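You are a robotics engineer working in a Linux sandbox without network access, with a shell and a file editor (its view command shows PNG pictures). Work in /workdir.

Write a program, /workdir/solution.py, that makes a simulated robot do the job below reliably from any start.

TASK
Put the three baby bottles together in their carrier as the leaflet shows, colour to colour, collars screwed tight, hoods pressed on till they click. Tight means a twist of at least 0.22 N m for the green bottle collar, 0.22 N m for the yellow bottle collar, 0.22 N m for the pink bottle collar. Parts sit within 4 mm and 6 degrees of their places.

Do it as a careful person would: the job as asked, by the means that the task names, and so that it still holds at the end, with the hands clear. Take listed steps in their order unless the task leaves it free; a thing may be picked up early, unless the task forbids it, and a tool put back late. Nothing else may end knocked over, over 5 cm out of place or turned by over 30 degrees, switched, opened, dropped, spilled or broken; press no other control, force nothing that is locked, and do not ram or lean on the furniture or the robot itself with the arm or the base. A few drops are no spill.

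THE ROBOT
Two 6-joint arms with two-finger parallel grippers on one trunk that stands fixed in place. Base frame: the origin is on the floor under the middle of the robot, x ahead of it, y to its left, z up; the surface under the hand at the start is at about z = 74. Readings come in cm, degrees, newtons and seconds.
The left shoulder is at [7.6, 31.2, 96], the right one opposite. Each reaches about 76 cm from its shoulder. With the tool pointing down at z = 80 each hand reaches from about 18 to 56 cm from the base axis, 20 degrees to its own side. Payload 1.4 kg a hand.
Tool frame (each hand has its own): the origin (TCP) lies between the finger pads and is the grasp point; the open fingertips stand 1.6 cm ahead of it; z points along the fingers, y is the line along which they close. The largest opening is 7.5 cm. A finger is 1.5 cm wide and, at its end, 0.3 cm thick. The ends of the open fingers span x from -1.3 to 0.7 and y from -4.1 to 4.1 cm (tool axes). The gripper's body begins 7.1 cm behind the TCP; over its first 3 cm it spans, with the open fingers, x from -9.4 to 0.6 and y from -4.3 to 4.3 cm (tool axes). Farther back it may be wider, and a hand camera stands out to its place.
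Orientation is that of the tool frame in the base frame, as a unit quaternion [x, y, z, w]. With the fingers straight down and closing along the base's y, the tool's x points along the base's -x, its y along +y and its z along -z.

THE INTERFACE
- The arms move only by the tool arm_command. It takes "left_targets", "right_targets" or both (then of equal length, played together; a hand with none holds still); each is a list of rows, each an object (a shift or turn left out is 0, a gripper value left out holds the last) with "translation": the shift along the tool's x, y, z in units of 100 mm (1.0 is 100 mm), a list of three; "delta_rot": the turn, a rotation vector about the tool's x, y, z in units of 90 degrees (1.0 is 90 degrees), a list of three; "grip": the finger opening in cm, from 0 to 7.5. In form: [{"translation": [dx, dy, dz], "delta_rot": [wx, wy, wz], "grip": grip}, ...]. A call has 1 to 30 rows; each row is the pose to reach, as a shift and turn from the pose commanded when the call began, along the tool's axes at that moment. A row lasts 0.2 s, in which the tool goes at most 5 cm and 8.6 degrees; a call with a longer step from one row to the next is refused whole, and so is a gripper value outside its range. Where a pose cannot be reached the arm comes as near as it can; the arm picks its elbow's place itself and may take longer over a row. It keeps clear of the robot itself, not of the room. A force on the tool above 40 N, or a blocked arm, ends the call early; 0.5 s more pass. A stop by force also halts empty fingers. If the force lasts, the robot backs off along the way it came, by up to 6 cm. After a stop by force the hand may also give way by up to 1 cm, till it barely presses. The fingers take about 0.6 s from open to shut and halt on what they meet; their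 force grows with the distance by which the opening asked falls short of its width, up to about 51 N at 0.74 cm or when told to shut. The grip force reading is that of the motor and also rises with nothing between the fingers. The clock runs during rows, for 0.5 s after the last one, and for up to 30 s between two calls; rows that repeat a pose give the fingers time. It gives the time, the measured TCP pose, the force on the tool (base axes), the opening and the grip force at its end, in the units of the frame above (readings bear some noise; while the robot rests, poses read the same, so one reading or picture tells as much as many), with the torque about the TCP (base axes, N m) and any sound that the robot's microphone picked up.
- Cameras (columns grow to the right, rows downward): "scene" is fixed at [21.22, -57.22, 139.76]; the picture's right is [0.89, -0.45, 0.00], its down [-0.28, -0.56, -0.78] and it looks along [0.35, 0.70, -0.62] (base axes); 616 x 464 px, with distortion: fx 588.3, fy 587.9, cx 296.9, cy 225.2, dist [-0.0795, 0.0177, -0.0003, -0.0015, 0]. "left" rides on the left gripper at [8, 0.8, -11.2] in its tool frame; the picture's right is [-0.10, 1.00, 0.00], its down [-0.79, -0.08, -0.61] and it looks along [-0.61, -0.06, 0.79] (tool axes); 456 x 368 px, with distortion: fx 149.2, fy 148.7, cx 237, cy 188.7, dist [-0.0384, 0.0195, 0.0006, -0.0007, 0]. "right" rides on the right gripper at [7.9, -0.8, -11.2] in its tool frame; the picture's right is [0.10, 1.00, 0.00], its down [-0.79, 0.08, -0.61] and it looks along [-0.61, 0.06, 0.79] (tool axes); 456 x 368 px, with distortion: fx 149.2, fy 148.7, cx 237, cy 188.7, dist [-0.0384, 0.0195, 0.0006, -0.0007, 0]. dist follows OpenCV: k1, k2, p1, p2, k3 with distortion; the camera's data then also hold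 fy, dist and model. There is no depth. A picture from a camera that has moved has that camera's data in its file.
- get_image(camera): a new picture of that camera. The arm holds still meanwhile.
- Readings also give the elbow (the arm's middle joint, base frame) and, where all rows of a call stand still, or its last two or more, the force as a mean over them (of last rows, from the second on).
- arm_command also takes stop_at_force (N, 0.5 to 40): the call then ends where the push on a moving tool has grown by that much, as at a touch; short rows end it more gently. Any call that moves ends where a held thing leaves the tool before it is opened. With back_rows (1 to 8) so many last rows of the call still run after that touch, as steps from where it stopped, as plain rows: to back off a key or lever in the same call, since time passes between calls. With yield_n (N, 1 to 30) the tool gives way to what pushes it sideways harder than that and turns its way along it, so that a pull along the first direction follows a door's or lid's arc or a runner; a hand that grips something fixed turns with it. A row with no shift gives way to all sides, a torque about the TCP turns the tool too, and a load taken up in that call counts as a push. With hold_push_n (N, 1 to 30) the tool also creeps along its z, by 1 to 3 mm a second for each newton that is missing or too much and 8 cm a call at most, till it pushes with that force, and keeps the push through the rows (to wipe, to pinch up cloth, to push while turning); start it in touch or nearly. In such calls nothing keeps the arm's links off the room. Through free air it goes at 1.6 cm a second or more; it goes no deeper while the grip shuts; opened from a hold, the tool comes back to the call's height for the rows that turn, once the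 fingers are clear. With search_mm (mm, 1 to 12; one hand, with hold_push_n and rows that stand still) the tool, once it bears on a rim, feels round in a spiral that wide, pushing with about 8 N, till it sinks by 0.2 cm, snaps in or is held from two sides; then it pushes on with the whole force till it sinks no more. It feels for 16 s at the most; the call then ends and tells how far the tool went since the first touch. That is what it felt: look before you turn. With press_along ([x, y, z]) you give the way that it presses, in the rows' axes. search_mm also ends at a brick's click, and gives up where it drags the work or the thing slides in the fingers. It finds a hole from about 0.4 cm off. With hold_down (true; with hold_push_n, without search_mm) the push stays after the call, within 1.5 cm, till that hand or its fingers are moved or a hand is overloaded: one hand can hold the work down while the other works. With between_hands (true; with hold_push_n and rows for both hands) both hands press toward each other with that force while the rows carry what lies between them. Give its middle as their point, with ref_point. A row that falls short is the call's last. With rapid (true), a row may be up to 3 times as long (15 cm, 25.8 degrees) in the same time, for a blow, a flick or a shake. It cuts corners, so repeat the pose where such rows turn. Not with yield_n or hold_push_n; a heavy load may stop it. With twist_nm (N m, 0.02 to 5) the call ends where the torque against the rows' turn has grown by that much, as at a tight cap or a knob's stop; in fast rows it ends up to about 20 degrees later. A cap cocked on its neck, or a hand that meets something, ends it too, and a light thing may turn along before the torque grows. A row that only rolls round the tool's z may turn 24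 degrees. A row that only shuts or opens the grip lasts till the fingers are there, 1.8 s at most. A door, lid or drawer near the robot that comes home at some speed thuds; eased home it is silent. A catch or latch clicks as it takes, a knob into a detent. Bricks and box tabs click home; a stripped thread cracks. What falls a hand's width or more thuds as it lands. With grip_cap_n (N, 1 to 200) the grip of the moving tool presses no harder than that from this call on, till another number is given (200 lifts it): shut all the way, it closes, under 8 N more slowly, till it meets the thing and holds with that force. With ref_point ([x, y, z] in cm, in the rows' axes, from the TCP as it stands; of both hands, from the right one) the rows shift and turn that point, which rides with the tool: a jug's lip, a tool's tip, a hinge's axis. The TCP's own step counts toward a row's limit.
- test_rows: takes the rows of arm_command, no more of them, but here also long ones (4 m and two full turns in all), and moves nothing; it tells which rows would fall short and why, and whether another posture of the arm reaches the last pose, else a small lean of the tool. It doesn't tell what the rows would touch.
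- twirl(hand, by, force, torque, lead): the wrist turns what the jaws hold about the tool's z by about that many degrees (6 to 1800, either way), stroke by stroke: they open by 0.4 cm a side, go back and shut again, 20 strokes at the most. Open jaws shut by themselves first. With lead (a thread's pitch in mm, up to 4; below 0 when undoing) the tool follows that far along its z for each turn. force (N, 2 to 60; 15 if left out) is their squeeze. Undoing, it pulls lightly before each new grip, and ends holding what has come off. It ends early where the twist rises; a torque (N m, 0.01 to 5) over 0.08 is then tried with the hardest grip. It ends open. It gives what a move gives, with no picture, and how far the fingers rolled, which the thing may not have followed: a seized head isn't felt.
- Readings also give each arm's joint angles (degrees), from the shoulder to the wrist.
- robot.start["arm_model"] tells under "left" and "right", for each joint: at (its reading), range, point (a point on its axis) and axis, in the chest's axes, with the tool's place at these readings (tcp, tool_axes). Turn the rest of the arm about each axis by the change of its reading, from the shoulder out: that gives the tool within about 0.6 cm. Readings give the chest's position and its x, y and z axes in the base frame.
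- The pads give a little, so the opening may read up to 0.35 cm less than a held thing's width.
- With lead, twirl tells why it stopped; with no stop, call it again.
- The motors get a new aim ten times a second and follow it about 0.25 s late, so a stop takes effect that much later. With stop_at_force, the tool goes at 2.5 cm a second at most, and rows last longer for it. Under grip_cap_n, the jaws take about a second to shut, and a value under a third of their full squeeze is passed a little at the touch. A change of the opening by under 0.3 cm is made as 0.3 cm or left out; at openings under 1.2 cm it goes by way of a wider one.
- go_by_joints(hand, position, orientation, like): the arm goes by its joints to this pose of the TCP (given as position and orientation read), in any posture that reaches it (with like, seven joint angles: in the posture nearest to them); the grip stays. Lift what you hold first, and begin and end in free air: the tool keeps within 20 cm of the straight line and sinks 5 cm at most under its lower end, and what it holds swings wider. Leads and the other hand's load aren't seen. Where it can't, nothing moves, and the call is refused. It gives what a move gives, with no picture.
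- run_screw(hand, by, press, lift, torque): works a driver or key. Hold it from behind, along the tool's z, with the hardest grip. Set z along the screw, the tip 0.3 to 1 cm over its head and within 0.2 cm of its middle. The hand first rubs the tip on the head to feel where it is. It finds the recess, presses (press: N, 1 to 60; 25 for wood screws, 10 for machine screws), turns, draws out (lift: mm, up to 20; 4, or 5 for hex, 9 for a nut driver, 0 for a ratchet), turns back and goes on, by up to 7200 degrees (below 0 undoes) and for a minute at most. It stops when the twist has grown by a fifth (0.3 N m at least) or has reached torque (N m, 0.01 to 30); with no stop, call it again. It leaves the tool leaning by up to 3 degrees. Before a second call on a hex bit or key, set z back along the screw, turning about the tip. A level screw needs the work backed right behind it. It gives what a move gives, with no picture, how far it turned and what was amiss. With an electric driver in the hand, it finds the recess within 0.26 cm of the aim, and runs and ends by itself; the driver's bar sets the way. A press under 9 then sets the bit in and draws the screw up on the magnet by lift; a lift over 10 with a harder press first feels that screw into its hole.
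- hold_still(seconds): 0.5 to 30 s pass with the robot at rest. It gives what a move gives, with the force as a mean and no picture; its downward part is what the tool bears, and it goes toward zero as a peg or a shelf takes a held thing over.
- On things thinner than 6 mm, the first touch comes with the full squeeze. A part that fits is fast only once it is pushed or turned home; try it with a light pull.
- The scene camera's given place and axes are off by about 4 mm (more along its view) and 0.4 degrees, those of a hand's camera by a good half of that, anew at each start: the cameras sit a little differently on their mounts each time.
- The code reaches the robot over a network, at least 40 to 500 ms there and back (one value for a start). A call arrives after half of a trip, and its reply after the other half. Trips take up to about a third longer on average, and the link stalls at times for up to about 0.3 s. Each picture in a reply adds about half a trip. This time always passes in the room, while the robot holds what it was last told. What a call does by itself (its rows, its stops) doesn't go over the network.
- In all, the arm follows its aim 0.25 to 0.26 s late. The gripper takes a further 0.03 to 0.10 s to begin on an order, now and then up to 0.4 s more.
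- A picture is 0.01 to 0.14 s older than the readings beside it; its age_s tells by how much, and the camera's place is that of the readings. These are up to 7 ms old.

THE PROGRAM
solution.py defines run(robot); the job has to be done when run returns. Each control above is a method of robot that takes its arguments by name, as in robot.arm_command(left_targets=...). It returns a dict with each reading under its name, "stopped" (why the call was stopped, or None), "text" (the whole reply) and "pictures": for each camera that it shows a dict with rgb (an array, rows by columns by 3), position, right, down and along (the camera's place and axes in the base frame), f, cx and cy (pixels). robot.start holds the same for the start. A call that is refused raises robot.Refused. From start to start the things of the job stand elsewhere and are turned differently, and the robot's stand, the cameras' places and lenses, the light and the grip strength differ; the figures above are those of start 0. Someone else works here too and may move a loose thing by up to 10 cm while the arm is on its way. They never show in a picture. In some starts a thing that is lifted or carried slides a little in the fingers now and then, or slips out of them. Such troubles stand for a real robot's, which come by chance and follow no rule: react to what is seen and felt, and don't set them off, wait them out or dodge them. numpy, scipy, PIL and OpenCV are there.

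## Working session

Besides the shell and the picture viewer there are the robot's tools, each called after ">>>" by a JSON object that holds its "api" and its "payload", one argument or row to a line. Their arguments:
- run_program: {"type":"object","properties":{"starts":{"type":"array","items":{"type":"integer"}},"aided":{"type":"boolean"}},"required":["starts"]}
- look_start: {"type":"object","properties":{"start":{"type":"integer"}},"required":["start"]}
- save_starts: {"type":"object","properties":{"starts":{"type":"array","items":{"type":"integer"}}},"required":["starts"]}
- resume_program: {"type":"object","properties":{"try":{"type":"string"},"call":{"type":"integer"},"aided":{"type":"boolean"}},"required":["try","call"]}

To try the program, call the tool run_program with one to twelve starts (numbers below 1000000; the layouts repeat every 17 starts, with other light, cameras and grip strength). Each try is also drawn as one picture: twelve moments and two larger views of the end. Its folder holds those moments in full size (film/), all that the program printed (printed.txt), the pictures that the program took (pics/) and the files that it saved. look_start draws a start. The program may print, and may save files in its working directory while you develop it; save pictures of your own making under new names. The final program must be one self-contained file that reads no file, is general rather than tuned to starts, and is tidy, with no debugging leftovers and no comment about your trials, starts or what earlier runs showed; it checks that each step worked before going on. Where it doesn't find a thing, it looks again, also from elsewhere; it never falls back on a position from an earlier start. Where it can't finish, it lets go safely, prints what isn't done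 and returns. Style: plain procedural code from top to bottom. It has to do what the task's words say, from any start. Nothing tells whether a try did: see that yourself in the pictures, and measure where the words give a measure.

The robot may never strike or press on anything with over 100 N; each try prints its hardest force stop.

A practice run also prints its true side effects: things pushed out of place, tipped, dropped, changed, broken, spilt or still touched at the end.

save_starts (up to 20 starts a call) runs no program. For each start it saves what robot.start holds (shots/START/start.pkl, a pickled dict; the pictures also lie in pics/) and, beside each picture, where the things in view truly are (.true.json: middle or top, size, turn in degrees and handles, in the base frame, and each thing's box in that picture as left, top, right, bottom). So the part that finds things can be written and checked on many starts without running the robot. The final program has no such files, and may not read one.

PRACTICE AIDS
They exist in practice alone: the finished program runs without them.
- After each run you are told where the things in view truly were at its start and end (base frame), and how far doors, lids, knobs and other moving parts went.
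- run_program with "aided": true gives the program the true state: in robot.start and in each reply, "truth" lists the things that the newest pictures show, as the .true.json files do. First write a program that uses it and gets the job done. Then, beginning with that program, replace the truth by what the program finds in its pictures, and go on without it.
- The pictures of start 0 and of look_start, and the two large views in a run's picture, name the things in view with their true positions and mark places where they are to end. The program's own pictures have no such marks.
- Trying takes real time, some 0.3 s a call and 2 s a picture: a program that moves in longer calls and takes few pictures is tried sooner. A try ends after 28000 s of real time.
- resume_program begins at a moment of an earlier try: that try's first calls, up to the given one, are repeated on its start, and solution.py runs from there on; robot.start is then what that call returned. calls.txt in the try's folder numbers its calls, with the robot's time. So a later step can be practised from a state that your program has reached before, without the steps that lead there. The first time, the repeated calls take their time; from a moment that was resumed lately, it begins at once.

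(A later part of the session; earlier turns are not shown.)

```bash
cd /workdir && cat src/c_vis.py
```

```text
# ---------------------------------------------------------------- pictures

def colour_maps(image):
    """How much each pixel looks like each colour, judged against the table's wood."""
    smooth = cv2.GaussianBlur(image, (0, 0), .6)
    logs = np.log(smooth + 8)
    red, blue = logs[..., 0] - logs[..., 1], logs[..., 2] - logs[..., 1]
    wood = (red > .1) & (red < .55) & (blue < -.22) & (blue > -.7) & (smooth[..., 1] > 60)
    if wood.sum() < 100:
        wood[:] = True
    red, blue = red - np.median(red[wood]), blue - np.median(blue[wood])
    light = smooth.max(-1) / max(np.median(smooth[wood][:, 1]), 1)
    lit = ramp(light, .2, .35)
    maps = {
        'green': ramp(-red, .28, .5) * ramp(blue + .35 * red, -.05, -.2) * lit,
        'pink': ramp(blue + .5 * red, .28, .45) * ramp(red, -.14, 0) * ramp(blue, .12, .3) * lit,
        'yellow': ramp(-blue - .6 * red, .15, .42) * ramp(red, -.42, -.3) * ramp(light, .3, .5),
        'blue': ramp(blue - red, .64, .98) * ramp(blue + .2 * red, .23, .4) * lit,
        'white': ramp(blue - red, .15, .34) * ramp(np.hypot(red + .16, blue - .29), .36, .24) * ramp(light, .62, .85),
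        'dark': ramp(light, .72, .58) * ramp(np.hypot(red + .18, blue - .33), .3, .2),
        'wood': ramp(np.hypot(red - .03, blue + .03), .2, .14) * ramp(light, .55, .7),
    }
    maps['plain'] = (1 - sum(maps[name] for name in COLOURS + ('blue', 'wood'))).clip(0)
    maps['shade'] = np.dstack([.6 * logs.mean(-1), 1.2 * red, 1.2 * blue])
    return {name: values.astype(np.float32) for name, values in maps.items()}


def project(picture, points):
    """Pixels of points; those far off the camera's axis land outside the picture."""
    local = (points - picture.eye) @ picture.axes
    depth = np.maximum(local[..., 2], .05 * np.abs(local).sum(-1) + 1e-6)
    x, y = local[..., 0] / depth, local[..., 1] / depth
    k1, k2, p1, p2, k3 = picture.distortion
    r2 = x * x + y * y
    gain = 1 + np.minimum(r2, 4) * (k1 + np.minimum(r2, 4) * (k2 + np.minimum(r2, 4) * k3))
    return picture.centre + picture.focal * np.stack([x * gain + 2 * p1 * x * y + p2 * (r2 + 2 * x * x),
                                                      y * gain + 2 * p2 * x * y + p1 * (r2 + 2 * y * y)], -1)


def sample(image, pixels):
    """Interpolated values at a row or a grid of pixels; zero outside the picture."""
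    if not pixels.size:
        return np.zeros(pixels.shape[:-1] + image.shape[2:])
    grid = np.ascontiguousarray(pixels, np.float32).reshape(len(pixels), -1, 2)
    return cv2.remap(image, grid, None, cv2.INTER_LINEAR).reshape(pixels.shape[:-1] + image.shape[2:])


def robot_bodies(job, camera):
    """Corner points of the robot's convex bodies, but for the camera that is looking."""
    bodies = [block_points(np.array([(-8, 15.5, -42, 42, 84), (-8, 15.5, -42, 42, 87)], float), 99)]
    for hand, arm in job.arms.items():
        position, frame = tool_pose(job, hand)
        blocks = hand_blocks(arm.opening)
        bodies += [position + block_points(block, 99) @ frame.T for block in (blocks[:-1] if hand == camera else blocks)]
        places = forward(hand, arm.q)[2]
        for start, end in zip(places[1:4], places[2:5]):
            bodies.append(np.vstack([place + 4.5 * np.vstack([EYE, -EYE]) for place in (start, end)]))
    return bodies


def free_depth(job, picture):
    """For each pixel, how far one sees before the robot or something big and dark is in the way."""
    height, width = picture.image.shape[:2]
    pixels = np.stack(np.meshgrid(np.arange(1, width, 3.), np.arange(1, height, 3.)), -1)
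    flat = cv2.undistortPoints(((pixels - picture.centre) / picture.focal).reshape(-1, 1, 2), EYE, picture.distortion)
    rays = unit(np.c_[flat[:, 0], np.ones(len(flat))] @ picture.axes.T).astype(np.float32)
    depth = np.full(len(rays), 999, np.float32)
    for corners in robot_bodies(job, picture.hand):
        planes = np.unique(ConvexHull(corners - picture.eye).equations.round(4), axis=0).astype(np.float32)
        slope = planes[:, :3] @ rays.T + 1e-9
        crossing = -planes[:, 3:] / slope
        enter, leave = np.where(slope < 0, crossing, 0).max(0), np.where(slope > 0, crossing, 999).min(0)
        depth = np.where((enter > 0) & (enter < leave), np.minimum(depth, enter), depth)
    depth = cv2.resize(depth.reshape(pixels.shape[:2]), None, fx=3, fy=3, interpolation=cv2.INTER_NEAREST)
    depth = cv2.copyMakeBorder(depth, 0, 3, 0, 3, cv2.BORDER_REPLICATE)[:height, :width]
    patches = ndimage.label(cv2.morphologyEx(picture.maps['dark'], cv2.MORPH_OPEN, np.ones((5, 5))) > .5)[0]
    depth[(patches > 0) & (np.bincount(patches.ravel())[patches] > 2500)] = 0
    return cv2.erode(depth, np.ones((5, 5)), borderValue=0)


def take_picture(job, camera):
    shot = job.robot.get_image(camera=camera)['pictures'][camera]
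    left, _, right = np.linalg.svd(np.array([shot['right'], shot['down'], shot['along']], float).T)
    image = shot['rgb'].astype(np.float32)
    picture = Record(hand=camera if camera in SIDE else None, slots=job.cameras[camera], image=image,
                     maps=colour_maps(image), given=(np.array(shot['position'], float), left @ right),
                     focal=np.array([shot['f'], shot['fy']]), centre=np.array([shot['cx'], shot['cy']]),
                     distortion=np.array(shot['dist'], float))
    picture.eye, picture.axes, _ = camera_pose(job, picture)
    picture.depth = free_depth(job, picture)
    return picture


def in_view(picture, points):
    return sample(picture.depth, project(picture, points)) > np.linalg.norm(points - picture.eye, axis=-1)


# ---------------------------------------------------------------- outlines

# By how many pixels a whole outline may be found shifted (two ways) or swollen.
OUTLINE_SPREAD = np.array([.17, .17, .45])
# Corners of the outline that the end of a wide open finger shows to its camera, in the tool frame.
FINGERTIP = np.array([(-2, 3.82, 0), (-.56, 3.82, 1.6), (.52, 3.82, 1.6), (.52, 4.11, 1.6), (.52, 4.38, 0)])


def ray_hits(profile, foot, axis, eye, points):
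    """How far each ray from the eye through a point runs till it meets a round body."""
    rays, start = unit(points - eye), eye - foot
    rise = rays @ axis + 1e-9
    across, off = rays - np.outer(rise, axis), start - (start @ axis) * axis
    a, b, c = (across ** 2).sum(1) + 1e-9, across @ off, off @ off
    root = np.sqrt(np.maximum(b * b - a * (c - profile[:, 0].max() ** 2), 0))
    ends = (profile[[0, -1], 1, None] - start @ axis) / rise
    near, far = np.maximum((-b - root) / a, ends.min(0)).clip(0), np.minimum((root - b) / a, ends.max(0))
    hit, distance = far > near, np.full(len(points), np.inf)
    t = near[hit, None] + (far - near)[hit, None] * np.linspace(.01, .99, 24)
    radius = np.interp(start @ axis + rise[hit, None] * t, profile[1:-1, 1], profile[1:-1, 0])
    distance[hit] = np.where(c + 2 * b[hit, None] * t + a[hit, None] * t * t < radius ** 2, t, np.inf).min(1)
    return distance


def arc(radius, height, start, end, sense, spacing):
    """Outline rows (radius, height, bearing, tangent) along part of a circle."""
    count = int(round((end - start) * radius / spacing))
    return [(radius, height, start + (end - start) * (i + .5) / count, 0, 0, sense) for i in range(count)]


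def outline(kind, foot, axis, eye, spacing):
    """Points on the edges of a part's colour as seen from the eye, their normals out of the colour,
    and which of them lie on the rim of its bore."""
    profile = PROFILE[kind]
    axes = frame_about(axis, np.cross(axis, unit(eye - foot)))
    out, _, above = view = (eye - foot) @ axes
    step = np.diff(profile, axis=0)
    facing = (profile[:-1, 0] * step[:, 1] + step[:, 0] * (above - profile[:-1, 1])) / (np.maximum(step[:, 1], 1e-6) * (out + 1e-6))
    limb = np.arccos(np.clip(facing, -1, 1))
    rows, last = [], len(step) - (kind == 'bottle')
    for i in range(last):
        count = max(1, int(round(np.hypot(*step[i]) / spacing))) * (abs(facing[i]) < 1)
        rows += [(*(profile[i] + step[i] * (k + .5) / count), limb[i], *unit(step[i]), 0) for k in range(count)]
        if i + 1 < last:
            rows += arc(*profile[i + 1], limb[i], limb[i + 1], 1, min(spacing, profile[i + 1, 0] / 3))
    outer, top = len(rows), profile[-1, 1]
    if kind == 'bottle' and out > 3.5:
        rows += arc(BORE[kind], top, 0, .85 * limb[-2], -1, spacing)
    if kind == 'collar' and above > top + .25 * out:
        rows += arc(BORE[kind], top, 0, 1.5, -1, spacing)
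    if kind == 'ring':
        rows += arc(BORE[kind], top, 0, 1.3, -1, spacing) + arc(BORE[kind], profile[0, 1], 1.9, np.pi, -1, spacing) * int(above > .5 * out)
    radius, height, bearing, outward, upward, around = np.reshape(rows, (-1, 6)).T
    cos, sin = np.cos(bearing), np.sin(bearing)
    points = np.c_[radius * cos, radius * sin, height]
    normals = unit(np.cross(points - view, np.c_[outward * cos - around * sin, outward * sin + around * cos, upward]))
    inner = np.arange(len(rows)) >= outer
    keep = np.isinf(ray_hits(profile, 0 * UP, UP, view, points + .08 * normals)) | inner
    if kind == 'vent' and axis[2] > .7:  # low down, the stand hides it
        keep &= foot[2] + height > TABLE + 6.2
    points, normals = (np.vstack([half[keep], half[keep] * [1, -1, 1]]) @ axes.T for half in (points, normals))
    return foot + points, normals, np.tile(inner[keep], 2)


def point_spacing(picture, place):
    return max(.2, 2 * np.linalg.norm(place - picture.eye) / picture.focal[0])


def unhidden(picture, pieces, points, inner, colour, own=None):
    """Which points neither lie behind another piece nor blend with one of their colour."""
    clear, distance = np.ones(len(points), bool), np.linalg.norm(points - picture.eye, axis=1)
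    middle = unit((points - picture.eye).sum(0))
    for piece in pieces:
        offset = piece.foot + 4 * piece.axis - picture.eye
        if piece is not own and np.linalg.norm(offset - (offset @ middle) * middle) < 12:
            clear &= ray_hits(SOLID[piece.kind] * [1.06, 1], piece.foot, piece.axis, picture.eye, points) > distance
            if piece.colour == colour:
                clear &= np.isinf(ray_hits(PROFILE[piece.kind] * [1.06, 1], piece.foot, piece.axis, picture.eye, points)) | inner
    return clear


def pieces_at(part, foot, axes):
    """The single pieces of a part at this pose; a partly built bottle has several."""
    return [Record(part=part, kind=kind, colour=colour, foot=foot + lift * axes[:, 2], axis=axes[:, 2], across=axes[:, 1])
            for kind, (colour, lift) in part.pieces.items()]


def pieces_of(job, parts):
    return [piece for part in parts for piece in pieces_at(part, *part_pose(job, part))]


def find_edges(picture, colour, points, normals, reach):
    """Pixels from each point to the colour's edge along its normal, how clear that edge is, and its way."""
    pixels = project(picture, points)
    way = (project(picture, points + .02 * normals) - pixels) / .02
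    scale = np.linalg.norm(way, axis=1)
    way /= scale[:, None]
    steps = np.arange(-reach, reach + .01, .5)
    lines = pixels[:, None] + np.arange(-reach - 2, reach + 2.01, .5)[:, None] * way[:, None]

    def sides(name):
        values = ndimage.uniform_filter1d(sample(picture.maps[name], lines), 4, axis=1, origin=-2)
        return values[:, :-8], values[:, 5:-3]

    drop = np.subtract(*sides(colour))
    if colour == 'white':  # in shadow or before something white, only a step in shade is left of its edge
        contrast = np.linalg.norm(np.subtract(*sides('shade')), axis=-1)
        drop = sides('plain')[0] * (1 - np.exp(-contrast / .1)) * (.7 + .3 * drop.clip(0))
    best = np.argmax(drop * (1 - .4 * (steps / reach) ** 2), 1)
    offset = steps[best]
    for _ in range(2):
        shades = sample(picture.image, pixels[:, None] + (offset[:, None] + np.arange(-2.25, 2.3, .5))[..., None] * way[:, None])
        inside, outside = shades[:, :2].mean(1), shades[:, -2:].mean(1)
        grey = unit(inside + outside)
        contrast = inside - outside - .7 * grey * ((inside - outside) * grey).sum(1, keepdims=True)
        share = ((shades[:, 2:-2] - outside[:, None]) * contrast[:, None]).sum(2) / np.maximum(((inside - outside) * contrast).sum(1), 1)[:, None]
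        offset = offset + np.clip((share.clip(-.15, 1.15).sum(1) - 3) / 2, -1, 1)
    clarity = ramp(drop[np.arange(len(best)), best], .25, .55) * ramp(np.linalg.norm(contrast, axis=1), 4, 14)
    return offset, clarity, way, scale


def measure_piece(job, picture, pieces, piece, twists, reach):
    """Edge offsets of one piece and how they depend on the unknowns, or None if it is out of view."""
    if not in_view(picture, piece.foot + np.outer(PROFILE[piece.kind][:, 1], piece.axis) + 2 * np.vstack([EYE, -EYE])[:, None]).any():
        return None
    points, normals, inner = outline(piece.kind, piece.foot, piece.axis, picture.eye, point_spacing(picture, piece.foot))
    sideways = (points - piece.foot) @ piece.across
    points = points - np.outer(sideways * job.mean[piece.part.slots[5]], piece.across)
    shown = in_view(picture, points) & unhidden(picture, pieces, points, inner & (piece.kind != 'ring'), piece.colour, piece)
    if piece.kind in ('collar', 'hood') and angle_between(unit(picture.eye - piece.foot), piece.axis) > 36:
        shown &= (points - piece.foot) @ piece.axis < PROFILE[piece.kind][-1, 1] - .05  # seen aslant, the top shines
    if shown.sum() < 5:
        return None
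    points, normals, sideways = points[shown], normals[shown], sideways[shown]
    offset, clarity, way, scale = find_edges(picture, piece.colour, points, normals, reach)
    rows = scale[:, None] * (np.c_[normals, np.cross(points, normals)] @ twists)
    rows[:, piece.part.slots[5]] = -scale * sideways * (normals @ piece.across)
    rows[:, picture.slots[6]] = piece.colour != 'white'
    offset -= rows[:, picture.slots[6]] * job.mean[picture.slots[6]]
    return Record(piece=piece, rows=rows, offset=offset, clarity=clarity, bias=np.c_[way, np.ones(len(way))])


def measure_finger(job, picture, side, twists, reach):
    """The same for a wide open finger in its own camera's picture; it tells how that camera is mounted."""
    if not picture.hand or job.arms[picture.hand].opening < OPEN - .1:
        return None
    position, frame = tool_pose(job, picture.hand)
    corners = position + FINGERTIP * [1, side, 1] @ frame.T
    points = np.linspace(corners[:-1], corners[1:], 9)[1::2]
    normals = side * unit(np.cross(np.diff(corners, axis=0), points - picture.eye))
    points, normals = points.reshape(-1, 3), normals.reshape(-1, 3)
    offset, clarity, way, scale = find_edges(picture, 'dark', points, normals, min(reach, 9))
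    rows = scale[:, None] * (np.c_[normals, np.cross(points, normals)] @ twists)
    return Record(piece=None, rows=rows, offset=offset, clarity=clarity, bias=np.c_[way, np.ones(len(way))])


def pixel_doubt(job, picture, part, twists):
    """By about how many pixels the part may lie off its expected place in the picture."""
    foot, axes = part_pose(job, part)
    middle = foot + 3 * axes[:, 2]
    rows = (twists[:3] + np.cross(twists[3:].T, middle).T) * picture.focal[0] / np.linalg.norm(middle - picture.eye)
    return np.sqrt(np.trace(rows @ job.cov @ rows.T))


def track(job, picture, widest=14, guess=0):
    """Correct the estimate by a picture, from coarse to fine; tells each part how it was seen."""
    parts = [part for part in job.parts if part.known and not part.doubted]
    start, information, sightings = job.mean.copy(), 0 * job.cov, []
    job.mean, identity = start + guess, np.eye(len(start))
    for reach in [level for level in (14, 9, 6, 4, 3, 2) if level <= widest]:
        picture.eye, picture.axes, camera_twists = camera_pose(job, picture)
        twists = {part: part_twists(job, part) - camera_twists for part in parts}
        needs = {part: max(3, 2.5 * pixel_doubt(job, picture, part, twists[part])) for part in parts}
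        if reach > 1.6 * max(needs.values(), default=0):
            continue
        pieces = pieces_of(job, parts)
        sightings = [measure_piece(job, picture, pieces, piece, twists[piece.part], min(reach, np.ceil(needs[piece.part])))
                     for piece in pieces if piece.kind != 'ring' or len(piece.part.pieces) == 1]
        sightings += [measure_finger(job, picture, side, tool_twists(job, picture.hand) - camera_twists, reach) for side in (-1, 1)]
        sightings, change = [s for s in sightings if s], 0 * start
        for round_ in range(4):
            information, pull = 0 * job.cov, 0 * start
            for s in sightings:
                misfit = (s.offset - s.rows @ change) / max(.6, reach / (2 + round_))
                weight = s.clarity / (1 + misfit ** 2) / (.25 * max(1, len(misfit) / 30))
                used = np.flatnonzero(s.rows.any(0))
                rows = np.c_[s.rows[:, used], s.offset]
                shared = s.bias.T @ (rows * weight[:, None])
                block = rows.T @ (rows * weight[:, None]) - shared.T @ np.linalg.solve(s.bias.T @ (s.bias * weight[:, None]) + np.diag(OUTLINE_SPREAD ** -2), shared)
                information[np.ix_(used, used)] += block[:-1, :-1]
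                pull[used] += block[:-1, -1]
            change = np.linalg.solve(identity + job.cov @ information, job.cov @ pull + start - job.mean)
        job.mean += change
    cov = np.linalg.solve(identity + job.cov @ information, job.cov)
    job.cov = (cov + cov.T) / 2
    picture.eye, picture.axes, _ = camera_pose(job, picture)
    for part in job.parts:
        mine = [s for s in sightings if s.piece and s.piece.part is part and s.piece.colour == part.colour]
        matches = np.concatenate([[]] + [s.clarity * (abs(s.offset - s.rows @ change) < 1.1) for s in mine])
        part.shown, part.fit = len(matches), matches.sum() / max(len(matches), 1)


# ---------------------------------------------------------------- finding parts

GRID_STEP, CELL = .4, 10
GRID = np.stack(np.meshgrid(np.arange(14, 78, GRID_STEP), np.arange(-56, 68, GRID_STEP), indexing='ij'), -1)


def template_scores(picture, pieces, part, height, axes, wanted):
    """How well a part would match the picture with its middle over each wanted spot, and that view's weight."""
    axis, colour, half = axes[:, 2], picture.maps[part.colour], PROFILE[part.kind][1:-1, 1].mean()
    middles = np.dstack([GRID, np.full(GRID.shape[:2], height + half * axis[2])])
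    feet, rays = middles - half * axis, middles - picture.eye
    weights = ramp(picture.focal[0] / np.linalg.norm(rays, axis=-1), 1.2, 5) * in_view(picture, middles)
    if part.kind == 'bottle':  # seen from its top, it shows hardly any colour
        weights *= ramp(unit(rays) @ axis, -.97, -.8)
    near_colour = sample(cv2.dilate(colour, np.ones((31, 31) if part.kind == 'ring' else (9, 9))), project(picture, middles))
    wanted, scores = wanted & (near_colour > .5) & (weights > 0), np.zeros(GRID.shape[:2])
    for corner in np.unique(np.argwhere(wanted) // CELL, axis=0) * CELL:
        spots = tuple((corner + np.argwhere(wanted[corner[0]:corner[0] + CELL, corner[1]:corner[1] + CELL])).T)
        centre = feet[spots].mean(0)
        spacing, own, edges = 1.5 * point_spacing(picture, centre), pieces_at(part, centre, axes), []
        for piece in own:
            if piece.colour == part.colour:
                points, normals, inner = outline(piece.kind, piece.foot, axis, picture.eye, spacing)
                edges.append([values[unhidden(picture, own, points, inner, part.colour, piece)] for values in (points, normals, inner)])
        points, normals, inner = map(np.concatenate, zip(*edges))
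        if len(points) < 6:
            continue
        shown = unhidden(picture, pieces, points, inner, part.colour)
        points = points + (feet[spots] - centre)[:, None]
        shown = shown & in_view(picture, points)
        inside, outside = (sample(colour, project(picture, points + sense * max(.3, .5 * spacing) * normals)) for sense in (-1, 1))
        scores[spots] = (inside * (1 - outside) * shown).sum(1) / np.maximum(shown.sum(1), .6 * len(normals))
        weights[spots] *= shown.mean(1) ** 2
        if part.kind == 'hood':  # unlike a collar, it has no hole
            scores[spots] *= .5 + .5 * sample(colour, project(picture, feet[spots][:, None] + np.outer([2, 2.6, 3.3], axis))).min(1)
        if list(part.pieces) == ['bottle']:  # its top end is a bare neck
            scores[spots] *= .5 + .5 * sample(picture.maps['plain'], project(picture, feet[spots][:, None] + np.outer([10.3, 11], axis))).max(1)
    return scores, weights


def attitudes(job, part):
    """The heights of its foot and the axes with which a part is sought."""
    fallen = part.doubted and part.kind in LYING and part not in job.targets.values()
    return [(part.rest, EYE)] + [(TABLE + LYING[part.kind][0], lying_axes(part.kind, yaw)) for yaw in range(0, 360 * fallen, 15)]


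def part_scores(job, part, pictures, pieces, free):
    """How well a part matches all pictures in each of its attitudes at each free spot."""
    scores = []
    for height, axes in attitudes(job, part):
        views = [template_scores(picture, pieces, part, height, axes, free) for picture in pictures]
        scores.append(sum(score * weight for score, weight in views) / np.maximum(sum(weight for _, weight in views), .4))
    return np.array(scores, np.float32)


def find(job, parts, pictures, threshold, near=None):
    """Search the table for these parts; those of one colour share its best spots out. Returns the poses found."""
    def within(place, distance):
        return np.linalg.norm(GRID - place[:2], axis=-1) < distance

    others = [part for part in job.parts if part.known and not part.doubted and part not in parts]
    pieces, found = pieces_of(job, others), {}
    free = job.room[(*(GRID - ROOM_CORNER[:2]).astype(int).transpose(2, 0, 1), 2)] > 0
    if near is not None:
        free &= within(near, 14)
    for colour in COLOURS + ('blue', 'white'):
        if colour == 'white':  # the carrier and the leaflet are white as well
            threshold = max(threshold, .6)
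        for part in others:
            if not part.hand:
                free &= ~within(part_pose(job, part)[0], 4.6 + (colour == 'white') if 'ring' in part.pieces else 3)
        group = [part for part in parts if part.colour == colour]
        alike = {(part.kind, part.doubted): part for part in group}
        alike = {key: part_scores(job, part, pictures, pieces, free) for key, part in alike.items()}
        scores, zones = [alike[part.kind, part.doubted] for part in group], []
        left = np.max([0 * free] + [score.max(0) for score in scores], 0)
        while left.max() > threshold and len(zones) < 8:
            zones.append(within(GRID[np.unravel_index(left.argmax(), left.shape)], 3.5) & (left > 0))
            left[zones[-1]] = 0
        table = np.reshape([[score[:, zone].max() for zone in zones] for score in scores], (len(group), len(zones)))
        for i, j in zip(*linear_sum_assignment(table * (table > threshold), maximize=True)):
            if table[i, j] > threshold:
                attitude, *spot = np.unravel_index((scores[i] * zones[j]).argmax(), scores[i].shape)
                (height, axes), middle = attitudes(job, group[i])[attitude], GRID[tuple(spot)]
                found[group[i]] = np.r_[middle - PROFILE[group[i].kind][1:-1, 1].mean() * axes[:2, 2], height], axes
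                free &= ~within(middle, 3.5)
    return found
```

```bash
cd /workdir && cat src/d_room.py src/e_move.py
```

```text
# ---------------------------------------------------------------- room to move

ROOM_CORNER, ROOM_SIZE = np.array([0, -80, TABLE]), (100, 160, 40)
BOARD_SLOPE, BOARD_HEIGHT = 2.4, 28
# Upright discs (radius, height) that cover each kind of part.
COVER = {'ring': [(4.5, .8), (3.3, 3.8)],
         'bottle': [(2.7, .5), (2.7, 3), (2.7, 6), (2.7, 8.7), (1.9, 11.2)],
         'vent': [(.5, 0), (.5, 2), (.5, 4), (1.3, 6.5), (1.75, 9)],
         'teat': [(1.75, .6), (1.2, 1.9), (.6, 4.15)],
         'collar': [(2.35, .3), (2.35, 2.6)],
         'hood': [(2.3, .3), (2.3, 2), (2.3, 4)]}
STAND_COVER = [(4.5, 1), (1, 5.5)]


def map_room(job, pictures):
    """Note where the bare table shows. Wide patches without it are taken for the wall
    (beyond the table's ends) or for something that leans back as the leaflet does."""
    cells = np.dstack([*np.indices(ROOM_SIZE[:2]), np.zeros(ROOM_SIZE[:2])]) + ROOM_CORNER
    wood, views = np.zeros(ROOM_SIZE[:2]), np.full(ROOM_SIZE[:2], 1e-6)
    for picture in pictures:
        weight = in_view(picture, cells) * unit(picture.eye - cells)[..., 2] ** 4
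        wood += weight * sample(picture.maps['wood'], project(picture, cells))
        views += weight
    table = ndimage.binary_opening(wood / views > .4, np.ones((2, 2)))
    feet = np.array([part_pose(job, part)[0] for part in job.parts])
    table |= np.linalg.norm(cells[:, :, None] - feet, axis=-1).min(-1) < 4.5
    wide = ndimage.binary_opening(np.pad(~table, 12, constant_values=True), np.ones((11, 11)))[12:-12, 12:-12]
    past_edge = cells[..., 0] > feet[:, 0].min()
    behind = np.cumsum(wide & past_edge, 0) > 0
    height = np.minimum(BOARD_SLOPE * np.cumsum(behind, 0), BOARD_HEIGHT)
    height[:, ((past_edge & ~wide).sum(0) <= 8) & (cells[0, :, 1] > 0)] = 99
    job.room = ndimage.distance_transform_edt(np.arange(ROOM_SIZE[2]) >= height[..., None]) - .5


def obstacles(job, ignored=()):
    """Upright cylinders (x, y, radius, top) round all that rests on the table."""
    rows = [(x, y, radius, TABLE + top) for x, y, _ in job.sockets.values() for radius, top in STAND_COVER]
    resting = [part for part in job.parts if part.known and not part.hand and part not in ignored]
    for piece in pieces_of(job, resting):
        slant = np.hypot(*piece.axis[:2])
        for radius, height in COVER[piece.kind]:
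            x, y, z = piece.foot + height * piece.axis
            rows.append((x, y, radius, z + radius * slant))
    return np.reshape(rows, (-1, 4))


def hand_points(job, opening, load=None):
    """Points over the hand and what it holds, in the tool frame."""
    points = [block_points(block, 1 if block[0, 4] > -3 else 2) for block in hand_blocks(opening)]
    if load:
        foot, axes = own_pose(job, load)
        bearings = np.linspace(0, 2 * np.pi, 12, endpoint=False)
        circle = np.c_[np.cos(bearings), np.sin(bearings)] @ axes[:, :2].T
        points += [foot + height * axes[:, 2] + radius * circle for radius, height in [(COVER[load.kind][0][0], 0)] + COVER[load.kind]]
    return np.vstack(points)


def arm_points(job, hand, q, points):
    """These points of the hand, and some on the underside of the forearm, at joint readings q."""
    position, frame = tool_pose(job, hand, q)
    elbow, knuckle, wrist = forward(hand, q)[2][2:5]
    line = np.vstack([np.linspace(elbow, knuckle, 9)[3:], (knuckle + wrist) / 2])
    underside = line[:, None] + [(0, 0, -4), (3, 0, -2.5), (-3, 0, -2.5), (0, 3, -2.5), (0, -3, -2.5)]
    return np.vstack([position + points @ frame.T, *underside])


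def clearance(job, points, cylinders):
    """The gap between these points and everything but the table's top, up to 4 cm."""
    cells = np.clip(np.round(points - ROOM_CORNER).astype(int), 0, np.array(ROOM_SIZE) - 1)
    gap = min(4, job.room[tuple(cells.T)].min())
    low, high = points.min(0), points.max(0)
    margin = cylinders[:, 2:3] + 4
    near = cylinders[(cylinders[:, 3] > low[2] - 4) & ((cylinders[:, :2] > low[:2] - margin) & (cylinders[:, :2] < high[:2] + margin)).all(1)]
    if len(near):
        x, y, z = points[points[:, 2] < near[:, 3].max() + 4].T[:, :, None]
        gap = np.maximum(np.hypot(x - near[:, 0], y - near[:, 1]) - near[:, 2], z - near[:, 3]).min(initial=gap)
    return gap if low[2] > TABLE else min(gap, low[2] - TABLE)


def joint_slack(q):
    return min((q - JOINT_RANGE[:, 0]).min(), (JOINT_RANGE[:, 1] - q).min())


def own_clearance(hand, q):
    """How far the hand stays outside the zones that the robot keeps free round its plate and shoulder."""
    position, frame, places, _ = forward(hand, q)
    centres = np.vstack([position + np.array([(0, 0, 0), (-4.2, 0, -7.2), (6.1, 0, -11.8)]) @ frame.T, places[3:5]])
    radii = np.array([0, 3.1, 0, 3.6, 1.5])
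    outside = np.c_[centres[:3, 0] - 20.8, abs(centres[:3, 2] - 85.6) - 1.6]
    plate = np.linalg.norm(outside.clip(0), axis=1) + outside.max(1).clip(None, 0) - radii[:3]
    shoulder = np.linalg.norm(centres - [6, 30 * SIDE[hand], 95.3], axis=1) - radii - 10.7
    return min(plate.min(), shoulder.min())


# ---------------------------------------------------------------- moving

PARKED = (24, 44, 99, 25, 5)        # x, y to the hand's own side, z, yaw and lean of an idle hand
MOST_LEAD = 5                       # degrees by which a joint is aimed past its goal
FIRM_TOUCH = 10


def pace(hand, start, end, stride):
    """Even steps from one set of joint angles to another, none longer than `stride` or twice as many degrees."""
    poses = [forward(hand, q)[:2] for q in np.linspace(start, end, 7)]
    longest = max(max(np.linalg.norm(p - p0), np.degrees(np.linalg.norm(cv2.Rodrigues(f0.T @ f)[0])) / 2)
                  for (p0, f0), (p, f) in zip(poses, poses[1:]))
    return list(np.linspace(start, end, 1 + max(1, int(np.ceil(6 * longest / stride))))[1:])


def aim_afresh(arm):
    """Count further moves from where the arm is now."""
    arm.aim, arm.lead = arm.q.copy(), np.zeros(6)


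def command(job, hand, aims, opening=None, stride=3.3, rest=4, **options):
    """Send the arm through these joint aims and let it come to rest. A stop raises RuntimeError."""
    arm, aims = job.arms[hand], [np.clip(q, JOINT_RANGE[:, 0] + 1, JOINT_RANGE[:, 1] - 1) for q in aims]
    steps = [q for start, end in zip([arm.aim] + aims, aims) for q in pace(hand, start, end, stride)] + aims[-1:] * rest
    for first in range(0, len(steps), 30):
        position, frame = forward(hand, arm.aim)[:2]
        rows = []
        for q in steps[first:first + 30]:
            next_position, next_frame = forward(hand, q)[:2]
            rows.append({'translation': (frame.T @ (next_position - position) / 10).tolist(),
                         'delta_rot': (Rotation.from_matrix(frame.T @ next_frame).as_rotvec(degrees=True) / 90).tolist()})
            if opening is not None:
                rows[-1]['grip'] = float(np.clip(opening, 0, OPEN))
        try:
            job.reply = job.robot.arm_command(**{hand + '_targets': rows}, **options)
        except job.robot.Refused as refusal:
            raise RuntimeError(f'the {hand} arm refused a move: {refusal}') from refusal
        read(job, job.reply)
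        arm.aim, arm.asked = q, arm.asked if opening is None else opening
        job.snapped |= 'snap' in str(job.reply.get('heard'))
        if job.reply['stopped']:
            aim_afresh(arm)
            raise RuntimeError(f'the {hand} arm was stopped: {job.reply["stopped"]}')


def move_joints(job, hand, goal, **options):
    """Move through free air, aiming ahead by as much as the soft joints have lately fallen short."""
    arm = job.arms[hand]
    command(job, hand, [goal + arm.lead], **options)
    arm.lead = np.clip(arm.lead + .6 * (goal - arm.q), -MOST_LEAD, MOST_LEAD)


def nudge(job, hand, position, frame, stride=.5, **options):
    goal = joints_for(job, hand, position, frame)
    if joint_slack(goal) < .1:
        raise RuntimeError(f'the {hand} hand does not reach so far')
    move_joints(job, hand, goal, stride=stride, **options)


def settle(job, hand, position, frame, tolerance, point=PAD):
    """Nudge the tool till the given point of it is about where this pose would have it."""
    def miss():
        now_position, now_frame = tool_pose(job, hand)
        shift = position + frame @ point - now_position - now_frame @ point
        return max(np.linalg.norm(shift * [1, 1, .6]), tolerance * np.abs(frame - now_frame).max() / .03)

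    for tries in range(6):
        if miss() < tolerance + .02 * tries:
            return
        nudge(job, hand, position, frame)
    if miss() > tolerance + .35:
        raise RuntimeError(f'the {hand} hand does not get into place')


def lower(job, hand, position, frame, heights):
    """Go down through these heights over a pose till something holds the tool up or pushes it aside.
    Sticking joints may do the same, so they get a second nudge. Returns the height reached."""
    arm = job.arms[hand]
    for height in heights:
        lead = arm.lead
        for _ in range(2):
            nudge(job, hand, position + height * UP, frame)
            *aside, reached = tool_pose(job, hand)[0] - position
            if reached < height + .33 or arm.force[2] > FIRM_TOUCH:
                break
        if reached > height + .33 or np.hypot(*aside) > .8:
            arm.lead = lead
            break
    return reached


def press(job, hand, poses, force, **options):
    """While in touch: go through these poses, but for their height, pushing straight down with this force."""
    height, aims = tool_pose(job, hand)[0][2], []
    for position, frame in poses:
        q = joints_for(job, hand, np.r_[position[:2], height], frame)
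        read_position, _, places, axes = forward(hand, q)
        aims.append(q + job.arms[hand].lead + COMPLIANCE * (np.cross(axes, read_position - places) @ (-force * UP)) / 100)
    command(job, hand, aims, **{'stride': .5, 'rest': 1, **options})


def relax(job, hand):
    """Stop pushing."""
    command(job, hand, [job.arms[hand].q + job.arms[hand].lead], stride=.5, rest=0)


def withdraw(job, hand, way):
    """Rise a little, and go on along this way."""
    position, frame = tool_pose(job, hand)
    move_joints(job, hand, joints_for(job, hand, position + UP, frame), stride=.4, rest=2)
    move_joints(job, hand, joints_for(job, hand, position + UP + way, frame), stride=.8)


def set_fingers(job, hand, opening, force=None):
    command(job, hand, [job.arms[hand].aim], opening, rest=1, **({'grip_cap_n': force} if force else {}))


def held_by(job, hand):
    return next((part for part in job.parts if part.hand == hand), None)


def route(job, hand, goal, points, cylinders):
    """Joint angles to pass through on the way to the goal: at most one lifted pose near each end."""
    def gap(q):
        if joint_slack(q) < -.1 or own_clearance(hand, q) < .2:
            return -9
        placed = arm_points(job, hand, q, points)
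        return min(clearance(job, placed, cylinders), placed[:, 2].min() - TABLE, 3 * own_clearance(hand, q))

    def lifted(q):
        position, frame = forward(hand, q)[:2]
        outward = unit((position - [6, 30 * SIDE[hand], 0]) * [1, 1, 0])
        shifts = [out * outward for out in (0, -5, 5, -10, 10)] + [(ahead, 0, 0) for ahead in (3, 6)]
        others = [inverse(hand, position + up * UP + shift, frame) for up in (.5, 3, 6, 10, 14, 18, 22) for shift in shifts]
        return [q] + [other for other in others if joint_slack(other) > 3 and own_clearance(hand, other) > 1]

    def length(a, b):
        return np.linalg.norm((a - b) * [.8, .8, .7, .3, .2, .1])

    def leg(a, b):
        key = a.tobytes() + b.tobytes()
        if key not in legs:
            legs[key] = 4
            for q in pace(hand, a, b, 2):
                legs[key] = min(legs[key], gap(q) + max([0] + [lack - .08 * length(q, end) for end, lack in lacks]))
                if legs[key] < .5:
                    break
        return legs[key]

    start, legs = job.arms[hand].q, {}
    lacks = [(end, min(2.6 - gap(end), 5)) for end in (start, goal)]
    ends = lifted(goal)
    ways = sorted(((a, b) for a in lifted(start) for b in ends), key=lambda way: length(start, way[0]) + length(*way) + length(way[1], goal))
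    best, best_gap = None, .5
    for a, b in ways:
        if leg(start, a) > best_gap and leg(b, goal) > best_gap and leg(a, b) > best_gap:
            best, best_gap = (a, b), min(leg(start, a), leg(b, goal), leg(a, b))
            if best_gap > 2.2:
                break
    if best is None:
        raise RuntimeError(f'the {hand} hand has no clear way')
    return [q for q in best if q is not start and q is not goal] + [goal]


def travel(job, hand, position, frame, opening=None):
    """Go round everything to a pose in free air; the other arm gets out of the way first."""
    other = 'left' if hand == 'right' else 'right'
    if job.working == other:
        park(job, other)
    job.working, arm, load = hand, job.arms[hand], held_by(job, hand)
    if abs(arm.aim - arm.q).max() > 2 * MOST_LEAD:
        aim_afresh(arm)
    points = hand_points(job, max(arm.opening, opening or 0), load)
    for q in route(job, hand, joints_for(job, hand, position, frame), points, obstacles(job)):
        move_joints(job, hand, q, opening=opening)
        if np.linalg.norm(forward(hand, q)[0] - forward(hand, arm.q)[0]) > .8:
            move_joints(job, hand, q)
    if load:
        shake(job, load, load.play / 6)


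def view_pose(hand, x, y, z, yaw, lean):
    return np.array([x, SIDE[hand] * y, z], float), tool_frame(SIDE[hand] * yaw, lean)


def park(job, hand):
    travel(job, hand, *view_pose(hand, *PARKED))
    job.working = None
```

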